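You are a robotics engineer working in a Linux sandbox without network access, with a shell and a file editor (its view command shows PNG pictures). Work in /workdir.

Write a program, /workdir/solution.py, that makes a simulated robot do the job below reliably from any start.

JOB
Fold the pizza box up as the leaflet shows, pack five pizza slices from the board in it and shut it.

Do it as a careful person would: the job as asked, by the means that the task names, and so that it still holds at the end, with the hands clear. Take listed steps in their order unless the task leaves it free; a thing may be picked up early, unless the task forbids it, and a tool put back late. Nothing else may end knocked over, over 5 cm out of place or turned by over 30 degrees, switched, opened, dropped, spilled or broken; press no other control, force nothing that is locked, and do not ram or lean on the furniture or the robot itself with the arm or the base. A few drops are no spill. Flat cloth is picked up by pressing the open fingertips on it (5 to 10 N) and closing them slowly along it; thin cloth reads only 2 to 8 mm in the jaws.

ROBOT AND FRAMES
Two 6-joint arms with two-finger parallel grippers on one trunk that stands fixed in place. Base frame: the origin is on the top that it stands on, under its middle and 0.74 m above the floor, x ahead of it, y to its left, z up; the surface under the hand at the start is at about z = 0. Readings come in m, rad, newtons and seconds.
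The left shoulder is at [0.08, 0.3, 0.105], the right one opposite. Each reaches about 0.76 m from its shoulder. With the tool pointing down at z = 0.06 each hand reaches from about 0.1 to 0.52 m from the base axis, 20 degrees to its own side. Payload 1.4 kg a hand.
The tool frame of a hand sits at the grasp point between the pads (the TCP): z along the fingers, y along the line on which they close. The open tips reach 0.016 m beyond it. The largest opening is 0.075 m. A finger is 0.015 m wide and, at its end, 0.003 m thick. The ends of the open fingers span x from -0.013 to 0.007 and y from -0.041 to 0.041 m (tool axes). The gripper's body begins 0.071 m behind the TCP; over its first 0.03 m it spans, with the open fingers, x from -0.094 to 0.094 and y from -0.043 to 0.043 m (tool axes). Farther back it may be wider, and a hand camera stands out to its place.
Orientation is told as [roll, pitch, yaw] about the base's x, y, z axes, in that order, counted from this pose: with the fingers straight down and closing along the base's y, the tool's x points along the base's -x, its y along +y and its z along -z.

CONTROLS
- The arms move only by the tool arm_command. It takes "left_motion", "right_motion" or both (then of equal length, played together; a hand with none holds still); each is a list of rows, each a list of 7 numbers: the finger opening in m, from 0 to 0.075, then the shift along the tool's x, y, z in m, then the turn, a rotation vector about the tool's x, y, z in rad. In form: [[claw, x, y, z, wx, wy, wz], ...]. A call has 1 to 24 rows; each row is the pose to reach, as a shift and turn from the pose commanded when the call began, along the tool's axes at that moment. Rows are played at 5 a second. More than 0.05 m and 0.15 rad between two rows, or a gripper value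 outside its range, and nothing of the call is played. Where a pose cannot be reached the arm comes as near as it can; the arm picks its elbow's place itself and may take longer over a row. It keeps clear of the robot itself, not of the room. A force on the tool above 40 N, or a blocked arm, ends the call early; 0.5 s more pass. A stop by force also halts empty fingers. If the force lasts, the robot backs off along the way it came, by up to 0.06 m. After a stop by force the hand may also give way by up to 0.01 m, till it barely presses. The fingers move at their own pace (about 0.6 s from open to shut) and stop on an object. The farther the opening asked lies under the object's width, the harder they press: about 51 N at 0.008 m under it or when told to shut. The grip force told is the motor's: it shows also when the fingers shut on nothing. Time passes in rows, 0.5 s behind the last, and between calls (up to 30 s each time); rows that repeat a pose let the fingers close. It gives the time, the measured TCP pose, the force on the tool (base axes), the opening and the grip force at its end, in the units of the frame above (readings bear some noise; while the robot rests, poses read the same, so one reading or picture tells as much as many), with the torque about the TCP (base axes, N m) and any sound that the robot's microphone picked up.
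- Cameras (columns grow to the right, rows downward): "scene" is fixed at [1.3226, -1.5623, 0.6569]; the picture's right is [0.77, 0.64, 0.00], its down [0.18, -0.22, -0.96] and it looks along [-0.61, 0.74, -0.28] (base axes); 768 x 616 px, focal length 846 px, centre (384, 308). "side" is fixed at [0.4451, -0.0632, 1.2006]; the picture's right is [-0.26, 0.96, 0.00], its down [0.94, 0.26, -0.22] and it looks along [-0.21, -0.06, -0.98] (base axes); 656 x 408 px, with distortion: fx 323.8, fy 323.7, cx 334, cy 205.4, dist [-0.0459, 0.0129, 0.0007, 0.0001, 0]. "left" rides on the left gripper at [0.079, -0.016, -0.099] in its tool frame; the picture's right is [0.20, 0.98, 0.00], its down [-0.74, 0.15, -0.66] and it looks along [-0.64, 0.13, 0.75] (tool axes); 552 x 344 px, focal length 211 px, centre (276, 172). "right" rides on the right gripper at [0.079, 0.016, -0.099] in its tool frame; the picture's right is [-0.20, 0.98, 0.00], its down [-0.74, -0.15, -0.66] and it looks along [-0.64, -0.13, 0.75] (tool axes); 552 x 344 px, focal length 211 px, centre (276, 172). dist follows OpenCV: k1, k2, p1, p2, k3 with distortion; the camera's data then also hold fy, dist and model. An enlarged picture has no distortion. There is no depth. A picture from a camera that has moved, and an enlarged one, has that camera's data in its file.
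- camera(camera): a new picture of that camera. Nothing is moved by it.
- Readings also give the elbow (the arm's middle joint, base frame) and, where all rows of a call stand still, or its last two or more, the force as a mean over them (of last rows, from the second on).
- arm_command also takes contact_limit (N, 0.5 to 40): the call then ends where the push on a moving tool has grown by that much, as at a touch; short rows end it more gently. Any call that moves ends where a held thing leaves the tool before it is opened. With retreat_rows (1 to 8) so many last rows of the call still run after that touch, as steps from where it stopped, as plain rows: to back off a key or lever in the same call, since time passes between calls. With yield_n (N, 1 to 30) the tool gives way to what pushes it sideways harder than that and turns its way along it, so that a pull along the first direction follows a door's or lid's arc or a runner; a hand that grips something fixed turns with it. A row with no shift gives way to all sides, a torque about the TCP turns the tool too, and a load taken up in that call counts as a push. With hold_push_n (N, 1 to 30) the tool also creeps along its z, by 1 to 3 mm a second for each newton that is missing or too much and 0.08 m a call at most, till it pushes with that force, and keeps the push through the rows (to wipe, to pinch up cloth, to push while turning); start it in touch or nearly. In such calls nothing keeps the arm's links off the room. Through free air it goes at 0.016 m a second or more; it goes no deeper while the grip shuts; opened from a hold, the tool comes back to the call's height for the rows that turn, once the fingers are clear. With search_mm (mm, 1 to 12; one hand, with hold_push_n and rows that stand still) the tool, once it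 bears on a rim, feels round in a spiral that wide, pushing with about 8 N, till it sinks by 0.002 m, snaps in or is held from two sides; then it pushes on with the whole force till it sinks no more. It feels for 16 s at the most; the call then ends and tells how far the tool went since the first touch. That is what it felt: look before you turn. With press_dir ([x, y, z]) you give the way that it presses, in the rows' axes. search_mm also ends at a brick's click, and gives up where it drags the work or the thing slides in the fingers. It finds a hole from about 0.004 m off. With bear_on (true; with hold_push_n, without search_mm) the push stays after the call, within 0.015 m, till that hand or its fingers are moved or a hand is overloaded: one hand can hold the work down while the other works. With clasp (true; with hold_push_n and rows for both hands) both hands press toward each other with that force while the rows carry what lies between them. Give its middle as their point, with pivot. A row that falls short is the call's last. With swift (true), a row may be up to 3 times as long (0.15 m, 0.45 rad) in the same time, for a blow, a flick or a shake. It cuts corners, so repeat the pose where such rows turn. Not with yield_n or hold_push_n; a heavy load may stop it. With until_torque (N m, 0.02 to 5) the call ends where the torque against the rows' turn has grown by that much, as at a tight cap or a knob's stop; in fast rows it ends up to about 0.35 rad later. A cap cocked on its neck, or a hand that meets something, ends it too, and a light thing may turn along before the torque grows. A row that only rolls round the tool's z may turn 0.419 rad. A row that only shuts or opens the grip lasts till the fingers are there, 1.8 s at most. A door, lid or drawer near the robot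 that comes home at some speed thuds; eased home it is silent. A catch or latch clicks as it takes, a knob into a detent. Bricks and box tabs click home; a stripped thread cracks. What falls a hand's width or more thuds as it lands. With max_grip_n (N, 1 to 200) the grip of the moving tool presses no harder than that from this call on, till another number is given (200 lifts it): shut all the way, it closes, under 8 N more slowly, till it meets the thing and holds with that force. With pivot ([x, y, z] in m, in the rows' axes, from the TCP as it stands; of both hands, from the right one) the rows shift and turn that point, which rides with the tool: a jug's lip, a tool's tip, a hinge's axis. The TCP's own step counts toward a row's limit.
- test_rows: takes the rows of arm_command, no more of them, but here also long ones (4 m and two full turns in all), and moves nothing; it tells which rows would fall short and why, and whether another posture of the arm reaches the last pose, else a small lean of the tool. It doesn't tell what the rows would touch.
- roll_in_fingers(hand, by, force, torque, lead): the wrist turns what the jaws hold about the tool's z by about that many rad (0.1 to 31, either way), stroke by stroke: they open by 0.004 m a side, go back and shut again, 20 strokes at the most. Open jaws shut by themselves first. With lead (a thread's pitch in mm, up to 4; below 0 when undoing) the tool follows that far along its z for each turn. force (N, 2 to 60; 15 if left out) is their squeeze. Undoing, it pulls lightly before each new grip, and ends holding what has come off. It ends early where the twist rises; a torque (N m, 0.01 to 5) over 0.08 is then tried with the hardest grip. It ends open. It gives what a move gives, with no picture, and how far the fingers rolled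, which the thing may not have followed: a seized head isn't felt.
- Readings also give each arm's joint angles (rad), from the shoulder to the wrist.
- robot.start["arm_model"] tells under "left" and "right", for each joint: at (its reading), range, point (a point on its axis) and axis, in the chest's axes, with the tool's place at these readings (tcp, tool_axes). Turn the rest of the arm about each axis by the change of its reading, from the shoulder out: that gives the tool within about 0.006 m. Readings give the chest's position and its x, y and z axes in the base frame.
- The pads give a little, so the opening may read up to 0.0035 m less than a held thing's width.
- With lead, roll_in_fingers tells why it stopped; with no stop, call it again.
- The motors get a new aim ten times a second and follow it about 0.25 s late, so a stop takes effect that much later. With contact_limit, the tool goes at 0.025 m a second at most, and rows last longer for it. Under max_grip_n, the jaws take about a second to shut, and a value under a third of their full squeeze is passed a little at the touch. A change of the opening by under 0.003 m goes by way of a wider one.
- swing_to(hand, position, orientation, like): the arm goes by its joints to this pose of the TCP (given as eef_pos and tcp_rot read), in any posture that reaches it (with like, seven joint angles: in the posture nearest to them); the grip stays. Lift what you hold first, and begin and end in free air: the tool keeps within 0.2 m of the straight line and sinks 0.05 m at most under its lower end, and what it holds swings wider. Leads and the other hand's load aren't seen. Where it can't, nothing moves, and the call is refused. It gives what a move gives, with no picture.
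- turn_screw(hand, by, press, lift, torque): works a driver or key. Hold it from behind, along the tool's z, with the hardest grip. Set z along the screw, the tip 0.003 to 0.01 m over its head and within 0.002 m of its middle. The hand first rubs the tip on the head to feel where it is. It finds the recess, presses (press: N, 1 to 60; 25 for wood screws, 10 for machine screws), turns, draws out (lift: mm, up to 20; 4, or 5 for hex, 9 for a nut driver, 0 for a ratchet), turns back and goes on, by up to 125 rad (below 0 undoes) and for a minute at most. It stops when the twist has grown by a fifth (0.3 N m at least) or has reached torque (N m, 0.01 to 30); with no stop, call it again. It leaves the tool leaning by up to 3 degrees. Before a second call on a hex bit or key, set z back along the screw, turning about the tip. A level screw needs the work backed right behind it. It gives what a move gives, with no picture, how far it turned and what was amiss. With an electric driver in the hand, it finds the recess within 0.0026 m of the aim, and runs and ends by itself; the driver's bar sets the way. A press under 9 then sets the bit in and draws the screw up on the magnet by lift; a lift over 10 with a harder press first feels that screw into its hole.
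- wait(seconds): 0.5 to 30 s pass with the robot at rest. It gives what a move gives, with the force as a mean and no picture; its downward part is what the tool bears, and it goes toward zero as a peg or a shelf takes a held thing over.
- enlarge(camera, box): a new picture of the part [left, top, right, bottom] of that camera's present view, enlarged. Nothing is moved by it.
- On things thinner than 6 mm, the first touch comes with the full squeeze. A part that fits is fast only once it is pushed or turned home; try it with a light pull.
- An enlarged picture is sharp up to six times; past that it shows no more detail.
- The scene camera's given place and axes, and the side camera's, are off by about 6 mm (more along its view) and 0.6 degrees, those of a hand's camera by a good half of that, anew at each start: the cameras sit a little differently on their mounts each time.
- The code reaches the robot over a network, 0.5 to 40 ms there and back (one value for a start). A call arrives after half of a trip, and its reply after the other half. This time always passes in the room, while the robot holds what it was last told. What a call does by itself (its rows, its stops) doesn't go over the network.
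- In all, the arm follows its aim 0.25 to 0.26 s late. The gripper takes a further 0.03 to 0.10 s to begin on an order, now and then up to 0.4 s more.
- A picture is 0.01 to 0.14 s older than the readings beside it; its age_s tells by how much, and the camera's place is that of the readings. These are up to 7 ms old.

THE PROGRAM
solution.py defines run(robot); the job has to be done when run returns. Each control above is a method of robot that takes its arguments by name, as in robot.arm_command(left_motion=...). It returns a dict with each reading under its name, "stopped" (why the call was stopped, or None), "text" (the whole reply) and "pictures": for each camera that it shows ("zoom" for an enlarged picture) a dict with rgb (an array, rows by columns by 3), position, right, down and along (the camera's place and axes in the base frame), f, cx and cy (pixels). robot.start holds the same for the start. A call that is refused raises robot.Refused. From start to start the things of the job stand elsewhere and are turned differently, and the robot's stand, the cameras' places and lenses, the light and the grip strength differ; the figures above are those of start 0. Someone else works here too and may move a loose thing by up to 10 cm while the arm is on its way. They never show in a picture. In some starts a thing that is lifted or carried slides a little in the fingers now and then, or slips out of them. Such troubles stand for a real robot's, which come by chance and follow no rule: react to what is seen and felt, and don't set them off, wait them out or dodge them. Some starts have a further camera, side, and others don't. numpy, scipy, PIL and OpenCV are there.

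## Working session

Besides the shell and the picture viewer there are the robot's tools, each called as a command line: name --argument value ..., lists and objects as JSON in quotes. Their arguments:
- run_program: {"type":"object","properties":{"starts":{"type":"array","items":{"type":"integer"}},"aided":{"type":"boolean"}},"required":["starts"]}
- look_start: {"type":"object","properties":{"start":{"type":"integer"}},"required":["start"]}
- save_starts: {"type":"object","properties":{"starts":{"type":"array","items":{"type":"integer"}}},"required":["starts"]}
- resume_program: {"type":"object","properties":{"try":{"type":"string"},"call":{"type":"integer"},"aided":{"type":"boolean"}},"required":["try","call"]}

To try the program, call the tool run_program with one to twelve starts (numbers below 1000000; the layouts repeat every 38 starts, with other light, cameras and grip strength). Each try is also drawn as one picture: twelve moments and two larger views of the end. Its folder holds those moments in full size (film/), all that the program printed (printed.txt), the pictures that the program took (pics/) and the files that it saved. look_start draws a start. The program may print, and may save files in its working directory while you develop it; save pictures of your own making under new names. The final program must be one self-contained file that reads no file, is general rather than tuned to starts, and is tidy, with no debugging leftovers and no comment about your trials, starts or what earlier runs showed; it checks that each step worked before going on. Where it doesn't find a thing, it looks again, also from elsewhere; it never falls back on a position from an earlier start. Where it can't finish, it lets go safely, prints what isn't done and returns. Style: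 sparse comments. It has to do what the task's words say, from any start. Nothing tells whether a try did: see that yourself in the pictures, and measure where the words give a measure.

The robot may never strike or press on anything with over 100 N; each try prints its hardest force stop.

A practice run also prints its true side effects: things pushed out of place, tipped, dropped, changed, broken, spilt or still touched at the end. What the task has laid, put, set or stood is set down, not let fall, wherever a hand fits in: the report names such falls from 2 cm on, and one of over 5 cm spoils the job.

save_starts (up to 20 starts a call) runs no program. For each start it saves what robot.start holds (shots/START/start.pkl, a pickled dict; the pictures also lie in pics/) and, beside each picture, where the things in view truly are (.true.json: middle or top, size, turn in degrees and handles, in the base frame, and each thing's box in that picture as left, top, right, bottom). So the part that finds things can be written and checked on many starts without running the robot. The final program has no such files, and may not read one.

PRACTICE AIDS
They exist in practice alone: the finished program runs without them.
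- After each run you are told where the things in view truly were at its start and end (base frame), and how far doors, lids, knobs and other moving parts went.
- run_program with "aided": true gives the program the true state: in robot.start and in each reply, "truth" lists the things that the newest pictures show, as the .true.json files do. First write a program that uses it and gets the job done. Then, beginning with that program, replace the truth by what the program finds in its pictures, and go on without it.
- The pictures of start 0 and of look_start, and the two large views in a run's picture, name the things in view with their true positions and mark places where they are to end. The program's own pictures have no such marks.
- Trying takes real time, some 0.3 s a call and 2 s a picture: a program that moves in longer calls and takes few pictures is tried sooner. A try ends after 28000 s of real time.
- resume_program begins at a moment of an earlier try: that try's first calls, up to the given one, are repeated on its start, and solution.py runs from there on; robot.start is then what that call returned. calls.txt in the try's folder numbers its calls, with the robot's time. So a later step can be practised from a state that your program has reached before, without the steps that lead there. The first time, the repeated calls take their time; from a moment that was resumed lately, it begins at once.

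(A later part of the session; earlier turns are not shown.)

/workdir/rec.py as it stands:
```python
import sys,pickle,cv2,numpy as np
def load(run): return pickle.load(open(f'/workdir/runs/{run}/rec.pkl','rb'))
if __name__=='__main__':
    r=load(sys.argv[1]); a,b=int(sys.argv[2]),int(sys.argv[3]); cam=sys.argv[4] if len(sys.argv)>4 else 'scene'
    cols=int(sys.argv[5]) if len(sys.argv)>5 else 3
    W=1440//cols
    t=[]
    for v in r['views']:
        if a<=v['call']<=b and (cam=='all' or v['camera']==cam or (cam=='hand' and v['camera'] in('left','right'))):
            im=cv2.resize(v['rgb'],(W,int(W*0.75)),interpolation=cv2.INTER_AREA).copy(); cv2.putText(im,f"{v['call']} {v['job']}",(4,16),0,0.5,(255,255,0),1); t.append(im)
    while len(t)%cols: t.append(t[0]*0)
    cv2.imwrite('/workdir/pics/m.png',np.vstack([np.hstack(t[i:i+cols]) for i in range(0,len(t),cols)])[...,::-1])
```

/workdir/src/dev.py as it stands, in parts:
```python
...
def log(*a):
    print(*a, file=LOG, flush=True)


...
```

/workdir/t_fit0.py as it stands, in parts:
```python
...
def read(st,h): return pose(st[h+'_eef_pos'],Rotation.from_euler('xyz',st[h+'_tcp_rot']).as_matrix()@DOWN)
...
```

run_program --starts '[1,39,77,115,153]' --aided true

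```text
start 1: the program ran to its end; ended at 230 s after 134 calls; force stops 1, the hardest at 47 N; side effects: none; picture: runs/032_start1/film.png
truly, at the start (base frame, m): pizza box middle [0.298, -0.133, 0.002], turned 91.0 degrees; pizza slice middle [0.358, 0.288, 0.022], turned 102.0 degrees; pizza box inside top [0.297, -0.133, 0.003], turned 91.0 degrees; pizza slice middle [0.39, 0.138, 0.022], turned 103.0 degrees; pizza slice middle [0.227, 0.217, 0.022], turned 104.0 degrees; pizza slice middle [0.241, 0.136, 0.022], turned 97.0 degrees; pizza slice middle [0.377, 0.214, 0.022], turned 99.0 degrees; pizza box left front ear middle [0.405, -0.283, 0.002], turned to -0.0 degrees (shut 90.0, open 0.0); pizza box left side middle [0.3, -0.284, 0.002], turned to 0.0 degrees (shut 90.0, open 0.0); board middle [0.303, 0.199, 0.006], turned 101.0 degrees; pizza box front wall middle [0.402, -0.132, 0.002], turned to -0.0 degrees (shut 90.0, open 0.0); pizza box wall top middle [0.43, -0.132, 0.002], turned to -0.0 degrees (shut 90.0, open 0.0); pizza box inner wall middle [0.457, -0.132, 0.002], turned to -0.0 degrees (shut 90.0, open 0.0); pizza box left back ear middle [0.197, -0.285, 0.002], turned to 0.0 degrees (shut 90.0, open 0.0); pizza box back wall middle [0.195, -0.134, 0.002], turned to -0.0 degrees (shut 90.0, open 0.0); pizza box right front ear middle [0.402, 0.019, 0.002], turned to -0.0 degrees (shut 90.0, open 0.0)
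truly, at the end (base frame, m): pizza box middle [0.29, -0.119, 0.002], turned 93.0 degrees; pizza slice middle [0.358, 0.288, 0.022], turned 102.0 degrees; pizza box inside top [0.288, -0.119, 0.003], turned 93.0 degrees; pizza slice middle [0.39, 0.138, 0.022], turned 103.0 degrees; pizza slice middle [0.227, 0.217, 0.022], turned 104.0 degrees; pizza slice middle [0.241, 0.136, 0.022], turned 97.0 degrees; pizza slice middle [0.377, 0.214, 0.022], turned 99.0 degrees; pizza box right front ear middle [0.367, -0.009, 0.032], turned to 76.2 degrees (shut 90.0, open 0.0); pizza box lid middle [0.088, -0.131, 0.002], turned to 0.2 degrees (shut 90.0, open 0.0); pizza box right back ear middle [0.202, -0.017, 0.032], turned to 76.3 degrees (shut 90.0, open 0.0); pizza box right side middle [0.282, 0.013, 0.026], turned to 75.5 degrees (shut 90.0, open 0.0); pizza box right lid wing middle [0.077, 0.01, 0.002], turned to 0.7 degrees (shut 90.0, open 0.0); pizza box front wall middle [0.394, -0.113, 0.002], turned to 0.1 degrees (shut 90.0, open 0.0); pizza box back wall middle [0.187, -0.125, 0.002], turned to -0.2 degrees (shut 90.0, open 0.0); pizza box wall top middle [0.422, -0.111, 0.002], turned to -0.2 degrees (shut 90.0, open 0.0); pizza box inner wall middle [0.449, -0.11, 0.002], turned to 0.3 degrees (shut 90.0, open 0.0)
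truly, parts that move: pizza box left front ear turns from 90 (shut) to 0 (open) degrees: -0 at the start, -0 to 0.2 on the way, 0 at the end; pizza box left side turns from 90 (shut) to 0 (open) degrees: 0 at the start, 0 to 133.7 on the way, 74.6 at the end; pizza box front wall turns from 90 (shut) to 0 (open) degrees: -0 at the start, -0.2 to 0.4 on the way, 0.1 at the end; pizza box wall top turns from 90 (shut) to 0 (open) degrees: -0 at the start, -0.3 to -0 on the way, -0.2 at the end; pizza box inner wall turns from 90 (shut) to 0 (open) degrees: -0 at the start, -0 to 0.4 on the way, 0.3 at the end; pizza box left back ear turns from 90 (shut) to 0 (open) degrees: 0 at the start, -0.2 to 1.3 on the way, -0.2 at the end; pizza box back wall turns from 90 (shut) to 0 (open) degrees: -0 at the start, -0.3 to 0.2 on the way, -0.2 at the end; pizza box right front ear turns from 90 (shut) to 0 (open) degrees: -0 at the start, -0.4 to 144.3 on the way, 76.2 at the end

start 39: the program ran to its end; ended at 439 s after 263 calls; force stops 2, the hardest at 48 N; side effects: none; picture: runs/032_start39/film.png
truly, at the start (base frame, m): pizza box middle [0.298, -0.133, 0.002], turned 91.0 degrees; pizza slice middle [0.358, 0.288, 0.022], turned 102.0 degrees; pizza box inside top [0.297, -0.133, 0.003], turned 91.0 degrees; pizza slice middle [0.39, 0.138, 0.022], turned 103.0 degrees; pizza slice middle [0.227, 0.217, 0.022], turned 104.0 degrees; pizza slice middle [0.241, 0.136, 0.022], turned 97.0 degrees; pizza slice middle [0.377, 0.214, 0.022], turned 99.0 degrees; pizza box left front ear middle [0.405, -0.283, 0.002], turned to -0.0 degrees (shut 90.0, open 0.0); pizza box left side middle [0.3, -0.284, 0.002], turned to 0.0 degrees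 (shut 90.0, open 0.0); board middle [0.303, 0.199, 0.006], turned 101.0 degrees; pizza box front wall middle [0.402, -0.132, 0.002], turned to -0.0 degrees (shut 90.0, open 0.0); pizza box wall top middle [0.43, -0.132, 0.002], turned to -0.0 degrees (shut 90.0, open 0.0); pizza box inner wall middle [0.457, -0.132, 0.002], turned to -0.0 degrees (shut 90.0, open 0.0); pizza box left back ear middle [0.197, -0.285, 0.002], turned to 0.0 degrees (shut 90.0, open 0.0); pizza box back wall middle [0.195, -0.134, 0.002], turned to -0.0 degrees (shut 90.0, open 0.0); pizza box right front ear middle [0.402, 0.019, 0.002], turned to -0.0 degrees (shut 90.0, open 0.0)
truly, at the end (base frame, m): pizza box middle [0.273, -0.148, 0.002], turned -172.0 degrees; pizza slice middle [0.358, 0.288, 0.022], turned 102.0 degrees; pizza box inside top [0.273, -0.15, 0.003], turned -172.0 degrees; pizza slice middle [0.39, 0.138, 0.022], turned 103.0 degrees; pizza slice middle [0.227, 0.217, 0.022], turned 104.0 degrees; pizza slice middle [0.241, 0.136, 0.022], turned 97.0 degrees; pizza slice middle [0.377, 0.214, 0.022], turned 99.0 degrees; pizza box back wall middle [0.288, -0.251, 0.002], turned to 0.0 degrees (shut 90.0, open 0.0); pizza box inner wall middle [0.262, -0.077, 0.068], turned to 48.7 degrees (shut 90.0, open 0.0); pizza box wall top middle [0.259, -0.056, 0.052], turned to 25.6 degrees (shut 90.0, open 0.0); pizza box right back ear middle [0.168, -0.248, 0.037], turned to 75.1 degrees (shut 90.0, open 0.0); pizza box front wall middle [0.26, -0.063, 0.025], turned to 72.6 degrees (shut 90.0, open 0.0); pizza box left back ear middle [0.402, -0.214, 0.037], turned to 73.4 degrees (shut 90.0, open 0.0); pizza box right front ear middle [0.148, -0.093, 0.038],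 turned to 95.5 degrees (shut 90.0, open 0.0); pizza box lid middle [0.302, -0.348, 0.002], turned to -0.0 degrees (shut 90.0, open 0.0); pizza box right side middle [0.134, -0.169, 0.022], turned to 56.3 degrees (shut 90.0, open 0.0)
truly, parts that move: pizza box left front ear turns from 90 (shut) to 0 (open) degrees: -0 at the start, -0.1 to 124 on the way, 64.9 at the end; pizza box left side turns from 90 (shut) to 0 (open) degrees: 0 at the start, 0 to 133.8 on the way, 71.9 at the end; pizza box front wall turns from 90 (shut) to 0 (open) degrees: -0 at the start, -0.4 to 130.4 on the way, 72.6 at the end; pizza box wall top turns from 90 (shut) to 0 (open) degrees: -0 at the start, -0.3 to 63.6 on the way, 25.6 at the end; pizza box inner wall turns from 90 (shut) to 0 (open) degrees: -0 at the start, -1.5 to 91.9 on the way, 48.7 at the end; pizza box left back ear turns from 90 (shut) to 0 (open) degrees: 0 at the start, 0 to 140.3 on the way, 73.4 at the end; pizza box back wall turns from 90 (shut) to 0 (open) degrees: -0 at the start, -0.5 to 9.6 on the way, 0 at the end; pizza box right front ear turns from 90 (shut) to 0 (open) degrees: -0 at the start, -1 to 164.8 on the way, 95.5 at the end

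start 77: the program ran to its end; ended at 383 s after 204 calls; force stops 3, the hardest at 48 N; side effects: none; picture: runs/032_start77/film.png
truly, at the start (base frame, m): pizza box middle [0.298, -0.133, 0.002], turned 91.0 degrees; pizza slice middle [0.358, 0.288, 0.022], turned 102.0 degrees; pizza box inside top [0.297, -0.133, 0.003], turned 91.0 degrees; pizza slice middle [0.39, 0.138, 0.022], turned 103.0 degrees; pizza slice middle [0.227, 0.217, 0.022], turned 104.0 degrees; pizza slice middle [0.241, 0.136, 0.022], turned 97.0 degrees; pizza slice middle [0.377, 0.214, 0.022], turned 99.0 degrees; pizza box left front ear middle [0.405, -0.283, 0.002], turned to -0.0 degrees (shut 90.0, open 0.0); pizza box left side middle [0.3, -0.284, 0.002], turned to 0.0 degrees (shut 90.0, open 0.0); board middle [0.303, 0.199, 0.006], turned 101.0 degrees; pizza box front wall middle [0.402, -0.132, 0.002], turned to -0.0 degrees (shut 90.0, open 0.0); pizza box wall top middle [0.43, -0.132, 0.002], turned to -0.0 degrees (shut 90.0, open 0.0); pizza box inner wall middle [0.457, -0.132, 0.002], turned to -0.0 degrees (shut 90.0, open 0.0); pizza box left back ear middle [0.197, -0.285, 0.002], turned to 0.0 degrees (shut 90.0, open 0.0); pizza box back wall middle [0.195, -0.134, 0.002], turned to -0.0 degrees (shut 90.0, open 0.0); pizza box right front ear middle [0.402, 0.019, 0.002], turned to -0.0 degrees (shut 90.0, open 0.0)
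truly, at the end (base frame, m): pizza box middle [0.255, -0.159, 0.002], turned -177.0 degrees; pizza slice middle [0.358, 0.289, 0.022], turned 102.0 degrees; pizza box inside top [0.255, -0.161, 0.003], turned -177.0 degrees; pizza slice middle [0.39, 0.138, 0.022], turned 103.0 degrees; pizza slice middle [0.227, 0.217, 0.022], turned 104.0 degrees; pizza slice middle [0.241, 0.136, 0.022], turned 97.0 degrees; pizza slice middle [0.377, 0.214, 0.022], turned 99.0 degrees; pizza box inner wall middle [0.247, -0.021, 0.029], turned to 54.0 degrees (shut 90.0, open 0.0); pizza box wall top middle [0.248, -0.028, 0.004], turned to 26.2 degrees (shut 90.0, open 0.0); pizza box front wall middle [0.249, -0.055, 0.002], turned to 0.7 degrees (shut 90.0, open 0.0); pizza box right front ear middle [0.145, -0.081, 0.033], turned to 74.8 degrees (shut 90.0, open 0.0); pizza box left front ear middle [0.357, -0.065, 0.032], turned to 64.7 degrees (shut 90.0, open 0.0); board middle [0.303, 0.199, 0.006], turned 101.0 degrees; pizza box right side middle [0.122, -0.166, 0.025], turned to 75.1 degrees (shut 90.0, open 0.0); pizza box left side middle [0.387, -0.152, 0.025], turned to 74.9 degrees (shut 90.0, open 0.0); pizza box right back ear middle [0.152, -0.247, 0.032], turned to 74.9 degrees (shut 90.0, open 0.0)
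truly, parts that move: pizza box left front ear turns from 90 (shut) to 0 (open) degrees: -0 at the start, -0 to 124.4 on the way, 64.7 at the end; pizza box left side turns from 90 (shut) to 0 (open) degrees: 0 at the start, 0 to 133.6 on the way, 74.9 at the end; pizza box front wall turns from 90 (shut) to 0 (open) degrees: -0 at the start, -0.2 to 0.7 on the way, 0.7 at the end; pizza box wall top turns from 90 (shut) to 0 (open) degrees: -0 at the start, -0.2 to 50.4 on the way, 26.2 at the end; pizza box inner wall turns from 90 (shut) to 0 (open) degrees: -0 at the start, -1.3 to 100 on the way, 54 at the end; pizza box left back ear turns from 90 (shut) to 0 (open) degrees: 0 at the start, 0 to 143.2 on the way, 75.8 at the end; pizza box back wall turns from 90 (shut) to 0 (open) degrees: -0 at the start, -1.2 to 0.5 on the way, 0 at the end; pizza box right front ear turns from 90 (shut) to 0 (open) degrees: -0 at the start, -0 to 144.3 on the way, 74.8 at the end

start 115: the program ran to its end; ended at 349 s after 184 calls; force stops 3, the hardest at 50 N; side effects: none; picture: runs/032_start115/film.png
truly, at the start (base frame, m): pizza box middle [0.298, -0.133, 0.002], turned 91.0 degrees; pizza slice middle [0.358, 0.288, 0.022], turned 102.0 degrees; pizza box inside top [0.297, -0.133, 0.003], turned 91.0 degrees; pizza slice middle [0.39, 0.138, 0.022], turned 103.0 degrees; pizza slice middle [0.227, 0.217, 0.022], turned 104.0 degrees; pizza slice middle [0.241, 0.136, 0.022], turned 97.0 degrees; pizza slice middle [0.377, 0.214, 0.022], turned 99.0 degrees; pizza box left front ear middle [0.405, -0.283, 0.002], turned to -0.0 degrees (shut 90.0, open 0.0); pizza box left side middle [0.3, -0.284, 0.002], turned to 0.0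 degrees (shut 90.0, open 0.0); board middle [0.303, 0.199, 0.006], turned 101.0 degrees; pizza box front wall middle [0.402, -0.132, 0.002], turned to -0.0 degrees (shut 90.0, open 0.0); pizza box wall top middle [0.43, -0.132, 0.002], turned to -0.0 degrees (shut 90.0, open 0.0); pizza box inner wall middle [0.457, -0.132, 0.002], turned to -0.0 degrees (shut 90.0, open 0.0); pizza box left back ear middle [0.197, -0.285, 0.002], turned to 0.0 degrees (shut 90.0, open 0.0); pizza box back wall middle [0.195, -0.134, 0.002], turned to -0.0 degrees (shut 90.0, open 0.0); pizza box right front ear middle [0.402, 0.019, 0.002], turned to -0.0 degrees (shut 90.0, open 0.0)
truly, at the end (base frame, m): pizza box middle [0.28, -0.187, 0.002], turned -178.0 degrees; pizza slice middle [0.358, 0.288, 0.022], turned 102.0 degrees; pizza box inside top [0.28, -0.189, 0.003], turned -178.0 degrees; pizza slice middle [0.39, 0.138, 0.022], turned 103.0 degrees; pizza slice middle [0.227, 0.217, 0.022], turned 104.0 degrees; pizza slice middle [0.241, 0.136, 0.022], turned 97.0 degrees; pizza slice middle [0.377, 0.214, 0.022], turned 99.0 degrees; pizza box inner wall middle [0.275, -0.049, 0.029], turned to 55.1 degrees (shut 90.0, open 0.0); pizza box wall top middle [0.275, -0.056, 0.004], turned to 26.1 degrees (shut 90.0, open 0.0); pizza box front wall middle [0.276, -0.083, 0.002], turned to 0.5 degrees (shut 90.0, open 0.0); pizza box right front ear middle [0.171, -0.108, 0.033], turned to 75.0 degrees (shut 90.0, open 0.0); pizza box left front ear middle [0.384, -0.095, 0.032], turned to 64.8 degrees (shut 90.0, open 0.0); board middle [0.303, 0.199, 0.006], turned 101.0 degrees; pizza box right side middle [0.147, -0.192, 0.025], turned to 74.6 degrees (shut 90.0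, open 0.0); pizza box left side middle [0.413, -0.182, 0.025], turned to 74.7 degrees (shut 90.0, open 0.0); pizza box right back ear middle [0.176, -0.274, 0.032], turned to 75.0 degrees (shut 90.0, open 0.0)
truly, parts that move: pizza box left front ear turns from 90 (shut) to 0 (open) degrees: -0 at the start, -0.3 to 124.3 on the way, 64.8 at the end; pizza box left side turns from 90 (shut) to 0 (open) degrees: 0 at the start, 0 to 133.9 on the way, 74.7 at the end; pizza box front wall turns from 90 (shut) to 0 (open) degrees: -0 at the start, -0.4 to 0.5 on the way, 0.5 at the end; pizza box wall top turns from 90 (shut) to 0 (open) degrees: -0 at the start, -0.3 to 58.9 on the way, 26.1 at the end; pizza box inner wall turns from 90 (shut) to 0 (open) degrees: -0 at the start, -0 to 102.3 on the way, 55.1 at the end; pizza box left back ear turns from 90 (shut) to 0 (open) degrees: 0 at the start, -0.1 to 143.7 on the way, 75.8 at the end; pizza box back wall turns from 90 (shut) to 0 (open) degrees: -0 at the start, -1.5 to 0.3 on the way, 0 at the end; pizza box right front ear turns from 90 (shut) to 0 (open) degrees: -0 at the start, -0 to 144.1 on the way, 75 at the end

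start 153: the program ran to its end; ended at 618 s after 362 calls; force stops 3, the hardest at 42 N; side effects: pizza box roll is still touched; pizza box inner is still touched; pizza box left side is still touched; picture: runs/032_start153/film.png
truly, at the start (base frame, m): pizza box middle [0.298, -0.133, 0.002], turned 91.0 degrees; pizza slice middle [0.358, 0.288, 0.022], turned 102.0 degrees; pizza box inside top [0.297, -0.133, 0.003], turned 91.0 degrees; pizza slice middle [0.39, 0.138, 0.022], turned 103.0 degrees; pizza slice middle [0.227, 0.217, 0.022], turned 104.0 degrees; pizza slice middle [0.241, 0.136, 0.022], turned 97.0 degrees; pizza slice middle [0.377, 0.214, 0.022], turned 99.0 degrees; pizza box left front ear middle [0.405, -0.283, 0.002], turned to -0.0 degrees (shut 90.0, open 0.0); pizza box left side middle [0.3, -0.284, 0.002], turned to 0.0 degrees (shut 90.0, open 0.0); board middle [0.303, 0.199, 0.006], turned 101.0 degrees; pizza box front wall middle [0.402, -0.132, 0.002], turned to -0.0 degrees (shut 90.0, open 0.0); pizza box wall top middle [0.43, -0.132, 0.002], turned to -0.0 degrees (shut 90.0, open 0.0); pizza box inner wall middle [0.457, -0.132, 0.002], turned to -0.0 degrees (shut 90.0, open 0.0); pizza box left back ear middle [0.197, -0.285, 0.002], turned to 0.0 degrees (shut 90.0, open 0.0); pizza box back wall middle [0.195, -0.134, 0.002], turned to -0.0 degrees (shut 90.0, open 0.0); pizza box right front ear middle [0.402, 0.019, 0.002], turned to -0.0 degrees (shut 90.0, open 0.0)
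truly, at the end (base frame, m): pizza box middle [0.19, -0.068, 0.023], turned -91.0 degrees; pizza slice middle [0.364, 0.294, 0.022], turned 100.0 degrees; pizza box inside top [0.191, -0.068, 0.025], turned -91.0 degrees; pizza slice middle [0.39, 0.142, 0.022], turned 101.0 degrees; pizza slice middle [0.231, 0.227, 0.022], turned 102.0 degrees; pizza slice middle [0.242, 0.145, 0.022], turned 95.0 degrees; pizza slice middle [0.38, 0.218, 0.022], turned 97.0 degrees; pizza box left side middle [0.186, 0.057, 0.052], turned to 92.0 degrees (shut 90.0, open 0.0); pizza box left front ear middle [0.112, 0.029, 0.033], turned to 88.7 degrees (shut 90.0, open 0.0); pizza box left back ear middle [0.269, 0.029, 0.069], turned to 69.6 degrees (shut 90.0, open 0.0); pizza box front wall middle [0.094, -0.067, 0.022], turned to 53.8 degrees (shut 90.0, open 0.0); pizza box inner wall middle [0.079, -0.068, 0.067], turned to 44.9 degrees (shut 90.0, open 0.0); pizza box wall top middle [0.074, -0.067, 0.041], turned to 19.1 degrees (shut 90.0, open 0.0); pizza box back wall middle [0.291, -0.07, 0.046], turned to -1.1 degrees (shut 90.0, open 0.0); board middle [0.306, 0.207, 0.006], turned 99.0 degrees; pizza box left lid wing middle [0.389, 0.051, 0.088], turned to 83.1 degrees (shut 90.0, open 0.0)
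truly, parts that move: pizza box left front ear turns from 90 (shut) to 0 (open) degrees: -0 at the start, -0.2 to 124.7 on the way, 88.7 at the end; pizza box left side turns from 90 (shut) to 0 (open) degrees: 0 at the start, 0 to 134.3 on the way, 92 at the end; pizza box front wall turns from 90 (shut) to 0 (open) degrees: -0 at the start, -0.3 to 92.3 on the way, 53.8 at the end; pizza box wall top turns from 90 (shut) to 0 (open) degrees: -0 at the start, -0.3 to 54.6 on the way, 19.1 at the end; pizza box inner wall turns from 90 (shut) to 0 (open) degrees: -0 at the start, -0.5 to 94.7 on the way, 44.9 at the end; pizza box left back ear turns from 90 (shut) to 0 (open) degrees: 0 at the start, -0.6 to 142.3 on the way, 69.6 at the end; pizza box back wall turns from 90 (shut) to 0 (open) degrees: -0 at the start, -1.5 to 8.4 on the way, -1.1 at the end; pizza box right front ear turns from 90 (shut) to 0 (open) degrees: -0 at the start, -1.5 to 143.6 on the way, 75.6 at the end
```

```bash
cd /workdir; cat > brief.py <<'E'
import sys,re,glob
for d in sorted(glob.glob(f'/workdir/runs/{sys.argv[1]}_*')):
    L=open(d+'/log.txt').read().split('\n')
    print('==',d.split('_')[-1],L[0][:90] if L[0].startswith('variant') else '')
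    out=[]; st={}; peak={}
    def flush():
        if out and peak: out[-1]+=' '+','.join(f'{k}{peak[k]}>{st[k]}' if peak[k]!=st[k] else f'{k}{st[k]}' for k in peak if abs(peak[k]-b0.get(k,0))>9 or abs(st[k]-b0.get(k,0))>5)
    b0={}
    for l in L:
        if l.startswith('#'):
            flush(); peak={}; b0=dict(st)
            m=re.match(r"# \('(\w+)', '?([\w+-]+)'?\) (\w)",l)
            out.append(f'{m[1]} {m[2]} {m[3]}:' if m else re.sub(r'\s+',' ',l[2:].split('cpu')[0]))
        elif l.startswith('SNAG') and out: out[-1]+=' SNAG('+(re.search(r'\d+ N',l) or re.search(r'(?<=SNAG).{0,26}',l))[0].strip()+')'
        elif l.startswith('real'): out.append(l)
        elif ' tip=' in l:
            for k,v in re.findall(r' ([a-z]{3,5}[+-]?)=(-?\d+)(?= |$)',l):
                st[k]=int(v); peak[k]=max(peak.get(k,-99),int(v))
    print(' | '.join(out))
E
python3 brief.py 032
```

```text
== start1 variant 1 {'push': 0, 'slow': 8, 'grip': 12, 'flap': (55, 30, 1)} /workdir/runs/032_start1
pry side+ r: side+15 | pry side+ r: side+64>36 | overfold side+ r: side+134>75 | pry side- r:  | pry side- r: side-27 | overfold side- r: SNAG(47 N) side-37 | overfold side- r: side-134>75 | turn heel+ l: side+85>75,heel+144>76 | turn ear+ l: ear+144>76,side+85>76 | turn ear- r: SNAG(out of reach) SNAG(2 out of reach) | turn ear- r: SNAG(it found no way there; no) | turn ear- r: SNAG(it found no way there; no) | real 393 sim 228 cpu 32
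== start115 variant 2 {'push': 6, 'slow': 8, 'grip': 18, 'flap': (76, 56, 4)} /workdir/runs/032_start1
pry side+ r: side+27 | overfold side+ r: SNAG(44 N) side+43 | overfold side+ r: side+134>75 | pry side- r: side-23 | overfold side- r: SNAG(48 N)  | overfold side- r: SNAG(50 N)  | overfold side- r: side-134>75 | turn ear+ l: ear+144>76 | turn heel+ l: heel+144>76,side+85>75 | turn ear- r: side-89,ear-124>65 | drag right [ 283.3 -176.7 96. ]  | turn heel- r: side-85>75,heel-144>76 | pry inner r: rim16 | pry inner r: inner10>2,rim59>28 | overfold inner r: SNAG(no place for the box) | real 625 sim 349 cpu 59
== start153 variant 3 {'push': 8, 'slow': 0, 'grip': 16, 'flap': (66, 45, 1)} /workdir/runs/032_start1
pry side+ r: side+21 | pry side+ r: side+85>41 | overfold side+ r: side+136>76 | pry side- r: side-18 | pry side- r: side-68>29 | overfold side- r: SNAG(42 N) side-44 | overfold side- r: side-134>75 | turn ear+ l: ear+144>76 | turn heel+ l: side+86>76,heel+144>76 | turn ear- r: side-89,ear-125>65 | drag right [ 269.8 -159.1 95.2]  | turn heel- r: side-84>75,heel-142>76 | pry inner r: rim16 | pry inner r: inner10>1,rim55>28 | overfold inner r: SNAG(42 N) inner38,rim39>28,side-89 | drag right [ 254. -132.3 101.9]  | lift front l: side-75>70,front48>21 | lock front l: back8,ear-107>96,front83>75,inner88,rim20>5 | lock front l: back0,ear-102>81,front92>61,inner95>68,rim43>33,ear+104>81,side+85>78 | pry flap r: front54,flap19 | pry flap r: flap86>41 | overfold flap r: flap135>71,front52>49 | pry wing- r:  | pry wing- r: SNAG(40 N)  | pry wing- r: inner52,rim24,wing-22 | pry wing- r: wing-91>45 | overfold wing- r: wing-145>83,ear-86,side-89 | drag right [ 204.2 -158.7 -157.8]  ear-69,side-59 | drag right [ 178. -154. -154.]  front44 | drag right [ 201.3 -169.2 -152.4]  ear-82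,side-86 | drag right [ 202.6 -151. -153.2]  ear-65,heel-70,side-60 | drag right [ 175. -151. -152.]  SNAG(stopped in row 9 (right h) | real 1071 sim 618 cpu 91
== start39 variant 4 {'push': 10, 'slow': 8, 'grip': 14, 'flap': (55, 30, 1)} /workdir/runs/032_start
pry side+ r: side+20 | pry side+ r: side+70>36 | overfold side+ r: side+135>75 | pry side- r: side-47>17 | pry side- r: side-67>30 | overfold side- r: SNAG(48 N) side-41 | overfold side- r: side-134>75 | turn heel+ l: heel+144>76 | turn ear+ l: ear+144>76 | turn ear- r: side-89,ear-124>65 | drag right [ 249.3 -152.2 103.1]  | turn heel- r: side-85>75,heel-140>75 | pry inner r: rim10 | pry inner r: inner10>0,rim48>21 | pry inner r: rim64>32 | overfold inner r: SNAG(44 N) inner34,side-82 | drag right [ 271. -142.8 98.4]  | lift front l: side-75>70,front44>19 | lock front l: back9,ear+109>93,ear-112>98,front85>74,inner92,rim25>4 | lock front l: SNAG(no place for the box) SNAG(no place for the box) | real 787 sim 439 cpu 65
== start77 variant 0 {'push': 6, 'slow': 8, 'grip': 12, 'flap': (66, 45, 1)} /workdir/runs/032_start7
pry side+ r:  | pry side+ r: side+60>31 | overfold side+ r: SNAG(45 N) side+47 | overfold side+ r: side+134>75 | pry side- r:  | pry side- r: side-52>22 | overfold side- r: SNAG(48 N) side-32 | overfold side- r: SNAG(45 N) side-38 | overfold side- r: side-134>75 | turn ear+ l: ear+144>76 | turn heel+ l: heel+144>76,side+85>75 | turn ear- r: ear-124>65,side-89 | drag right [ 262.2 -152. 97.2]  | turn heel- r: side-85>76,heel-143>76 | pry inner r: rim11 | pry inner r: rim50>26 | overfold inner r: SNAG(no place for the box) | real 674 sim 383 cpu 62
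```

```bash
cd /workdir; sed -n "/'overfold', 'inner/,/'pry', 'flap/p" runs/032_start153/log.txt | grep -v "TEXT\|fit" | cut -c1-150 | head -50; echo; sed -n "/'lift'/,\$p" runs/032_start39/log.txt | grep -v "TEXT\|fit" | cut -c1-150 | head -30; echo;  sed -n "/'turn', 'ear-/,\$p" runs/032_start1/log.txt | cut -c1-330 | head -12; sed -n "11,36p" runs/032_start115/log.txt | grep -v "TEXT\|fit"| cut -c1-150; python3 rec.py 032_start153 196 240 scene 4
```

```text
# ('overfold', 'inner') right cost 0.0 call 173 t=317 cpu 0.0
  r tip=153,40,10 w=65 e=0,0,-0 F=1,0,1 g=0 
  r tip=148,39,19 w=22 e=5,2,-0 F=-2,6,17 g=26 box=267,-186,2 -269 t0 inner=10 rim=39
   stopped: stopped in row 4 (right hand): the force on the tool passed its limit at 42 N (the readings are from after the
SNAG stopped in row 4 (right hand): the force on the tool passed its limit at 42 N (the readings are from after the stop); the commanded pose is now t
  hold r tip=-0,-125,30 w=2 e=0,1,-0 F=1,1,-0 g=55 box=268,-194,2 -269 t0 inner=38 rim=28 side-=89
# drag right [ 254.  -132.3  101.9] cpu 5.3
# ('lift', 'front') left cost 0.0 call 190 t=345 cpu 0.8
  hold r tip=-1,-4,1 w=0 e=-0,-0,0 F=-1,-2,14 g=39 box=253,-136,2 -258 t0 side-=75
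  l tip=140,34,19 w=44 e=1,0,0 F=1,0,2 g=0 box=253,-135,2 -258 t0 
  l tip=139,34,18 w=2 e=0,-0,0 F=-0,-0,0 g=34 
  l tip=112,35,58 w=2 e=1,0,-0 F=-1,5,-6 g=34 box=253,-136,2 -258 t0 front=48 inner=28 side-=70
  l tip=131,33,82 w=40 e=-0,-1,0 F=-0,0,-1 g=0 box=253,-135,2 -258 t0 front=21 inner=35
# ('lock', 'front') left cost 0.0 call 204 t=370 cpu 1.2
  hold r tip=-47,8,2 w=0 e=0,0,0 F=-2,-4,17 g=40 
  l tip=98,-31,24 w=75 e=0,0,-0 F=0,1,1 g=0 
  l tip=50,-35,64 w=75 e=1,-0,-1 F=-4,7,-5 g=0 box=254,-135,8 -258 t4 back=4 ear-=85 front=77 side+=72 side-=66
  l tip=67,-38,51 w=53 e=3,-1,-1 F=1,4,0 g=29 box=256,-138,3 -259 t1 back=1 ear-=77 front=63 inner=66 rim=20 side-=68
  l tip=62,-36,37 w=51 e=-1,-0,-2 F=-0,13,28 g=46 box=256,-138,2 -259 t0 ear-=92 front=74 inner=80 rim=7
  l tip=61,-35,32 w=51 e=-4,-1,-2 F=0,10,33 g=45 box=256,-138,1 -259 t0 ear-=100 front=79
  l tip=60,-34,32 w=51 e=-5,-1,-2 F=2,2,26 g=44 ear-=107 front=83 inner=83 side-=72
  l tip=61,-37,62 w=50 e=-3,-1,-1 F=-1,3,-9 g=52 box=257,-135,13 -258 t8 back=8 ear-=96 front=75 inner=88 rim=5 side+=74
# ('lock', 'front') left cost 0.0 call 227 t=404 cpu 0.6
  l tip=86,9,53 w=75 e=4,2,-1 F=-0,9,9 g=0 box=256,-134,2 -258 t0 back=0 ear-=66 front=29 inner=65 rim=40
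  l tip=30,3,83 w=75 e=-5,-0,-1 F=-4,5,4 g=0 box=256,-135,2 -258 t0 ear+=102 ear-=101 front=88 inner=53 rim=30 side+=77
  l tip=32,-0,81 w=49 e=-7,-2,-0 F=0,-1,4 g=0 ear+=89 ear-=88 front=82 inner=58 rim=28
  l tip=23,4,54 w=42 e=-11,-0,-0 F=-0,5,25 g=0 box=256,-135,1 -258 t0 ear+=104 ear-=102 front=92 inner=69 rim=25 side+=81
  l tip=34,4,40 w=15 e=-11,0,0 F=0,7,30 g=0 inner=76 side+=83
  l tip=48,2,24 w=0 e=-7,-0,0 F=-0,-2,8 g=43 box=256,-135,2 -258 t0 ear+=89 ear-=89 front=88 inner=95 rim=43 side+=85
  l tip=63,-2,62 w=30 e=-2,-0,0 F=-0,1,0 g=0 box=256,-129,2 -257 t0 ear+=81 ear-=81 front=61 inner=68 rim=33 side+=78
# ('pry', 'flap') right cost 0.0 call 245 t=419 cpu 0.2

# ('lift', 'front') left cost 0.0 call 203 t=364 cpu 0.3
  hold r tip=-2,-5,1 w=0 e=-0,0,-0 F=-1,-1,13 g=39 box=271,-147,2 -261 t0 side-=75
  l tip=139,35,22 w=44 e=1,0,-0 F=1,1,2 g=0 
  l tip=139,35,20 w=2 e=1,-0,-0 F=1,1,2 g=34 
  l tip=111,35,58 w=2 e=1,0,-0 F=-1,6,-5 g=34 front=44 inner=26 side-=70
  l tip=131,33,80 w=40 e=-0,-0,0 F=0,0,-1 g=0 front=19 inner=32
# ('lock', 'front') left cost 0.0 call 217 t=389 cpu 1.2
  hold r tip=-47,2,3 w=0 e=0,0,0 F=1,-3,17 g=39 
  l tip=98,35,23 w=75 e=1,0,-0 F=-0,0,2 g=0 
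  l tip=48,35,66 w=75 e=0,-0,-0 F=0,11,-6 g=0 box=271,-147,8 -261 t5 back=5 ear+=85 ear-=88 front=78 side+=72
  l tip=67,35,52 w=53 e=2,1,1 F=0,5,-0 g=33 box=271,-148,5 -261 t2 back=2 ear+=78 ear-=77 front=60 inner=66 rim=25
  l tip=63,36,34 w=51 e=-0,0,1 F=-5,10,26 g=46 box=271,-148,1 -261 t0 back=0 ear+=93 ear-=96 front=74 inner=79 rim=12
  l tip=62,36,29 w=51 e=-4,-0,1 F=-4,8,32 g=46 ear+=102 ear-=105 front=80 inner=80 rim=11
  l tip=61,34,30 w=50 e=-4,-1,2 F=-2,0,24 g=51 ear+=109 ear-=112 front=85 inner=87 rim=4 side+=74
  l tip=59,34,61 w=49 e=-3,-1,1 F=0,2,-1 g=48 box=272,-148,14 -262 t9 back=9 ear+=93 ear-=98 front=74 inner=92
# ('lock', 'front') left cost 0.0 call 239 t=414 cpu 0.1
  l tip=89,36,49 w=75 e=4,1,1 F=-2,6,7 g=0 box=272,-147,2 -262 t0 back=0 ear+=76 ear-=65 front=32 inner=51 rim=20 side-=73
  l tip=74,35,61 w=75 e=6,1,2 F=-8,19,21 g=0 front=50 rim=32
  l tip=46,35,71 w=50 e=-3,-1,-1 F=-2,4,7 g=1 ear+=127 front=98 inner=42 rim=27
  l tip=36,37,47 w=42 e=-6,-1,-1 F=-7,9,29 g=0 box=272,-147,1 -262 t0 ear+=162 front=113 inner=34 rim=56 side+=60
  l tip=37,37,33 w=14 e=-9,-1,-1 F=-6,5,27 g=0 ear+=165 front=127 inner=36 rim=54 side+=40
  l tip=45,35,32 w=0 e=-7,-2,-1 F=-5,-1,24 g=42 front=130 rim=52 side+=32
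  l tip=67,35,66 w=30 e=-1,-0,-1 F=-1,3,-1 g=0 box=272,-147,2 -262 t0 ear+=115 front=87 inner=48 rim=27 side+=53
SNAG no place for the box
SNAG no place for the box
real 787 sim 439 cpu 65

# ('turn', 'ear-') right cost 0.8 call 121 t=216 cpu 2.3
   TEXT right hand out of reach, approached as far as the arm can: row 2 (row 2: the arm would meet the other arm; short by 0.009 m and 0.0 rad)
SNAG out of reach
   TEXT left hand out of reach, approached as far as the arm can: row 4 (row 4: the arm would meet the other arm; short by 0.007 m and 0.017 rad)
SNAG2 out of reach
   fit 0.59 err [2.4 3.1] 1.2
# ('turn', 'ear-') right cost 0.8 call 128 t=225 cpu 1.4
SNAG it found no way there; nothing moved
   fit 0.59 err [2.5 3. ] 1.2
# ('turn', 'ear-') right cost 0.8 call 132 t=228 cpu 1.9
SNAG it found no way there; nothing moved
real 393 sim 228 cpu 32
  r tip=-40,147,-0 w=75 e=0,0,0 F=2,-1,13 g=0 box=298,-133,2 1 t0 
  r tip=-38,143,-0 w=66 e=0,-0,0 F=-0,5,12 g=10 box=298,-131,2 1 t0 
  r tip=-37,120,10 w=20 e=-4,-1,-1 F=-0,0,6 g=0 box=298,-138,2 0 t0 side+=27
  r tip=-36,166,64 w=74 e=3,-1,1 F=-2,-3,-1 g=0 box=298,-139,2 0 t0 
# ('overfold', 'side+') right cost 0.0 call 39 t=73 cpu 0.2
  r tip=-43,151,10 w=62 e=0,0,-1 F=0,-1,1 g=0 
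  r tip=-41,142,17 w=20 e=4,1,-1 F=-2,4,13 g=26 box=296,-149,2 -1 t0 side+=43
   stopped: stopped in row 6 (right hand): the force on the tool passed its limit at 44 N (the readings are from after the
SNAG stopped in row 6 (right hand): the force on the tool passed its limit at 44 N (the readings are from after the stop); the commanded pose is now t
# ('overfold', 'side+') right cost 0.0 call 48 t=87 cpu 0.1
  r tip=-42,140,11 w=42 e=0,0,1 F=1,-0,1 g=0 box=293,-146,2 -2 t0 side+=61
  r tip=-42,127,10 w=2 e=0,0,-0 F=2,2,0 g=30 box=290,-146,2 -2 t0 side+=90
  r tip=-43,119,7 w=2 e=-1,1,-0 F=-0,-0,3 g=56 box=289,-150,2 -3 t0 side+=134
  r tip=-38,139,59 w=30 e=1,-0,1 F=1,-0,-0 g=0 box=301,-132,2 -1 t0 side+=75
# ('pry', 'side-') right cost 0.0 call 57 t=102 cpu 0.1
  r tip=-39,-147,0 w=74 e=0,0,0 F=1,0,9 g=0 
  r tip=-39,-144,0 w=60 e=-0,-0,0 F=0,-3,10 g=9 
  r tip=-38,-123,16 w=40 e=2,-1,-0 F=-2,-3,11 g=0 box=298,-122,2 0 t0 side-=23
  r tip=-36,-158,61 w=75 e=-2,-1,-1 F=-0,-1,-0 g=0 
# ('overfold', 'side-') right cost 0.0 call 66 t=117 cpu 0.1
```

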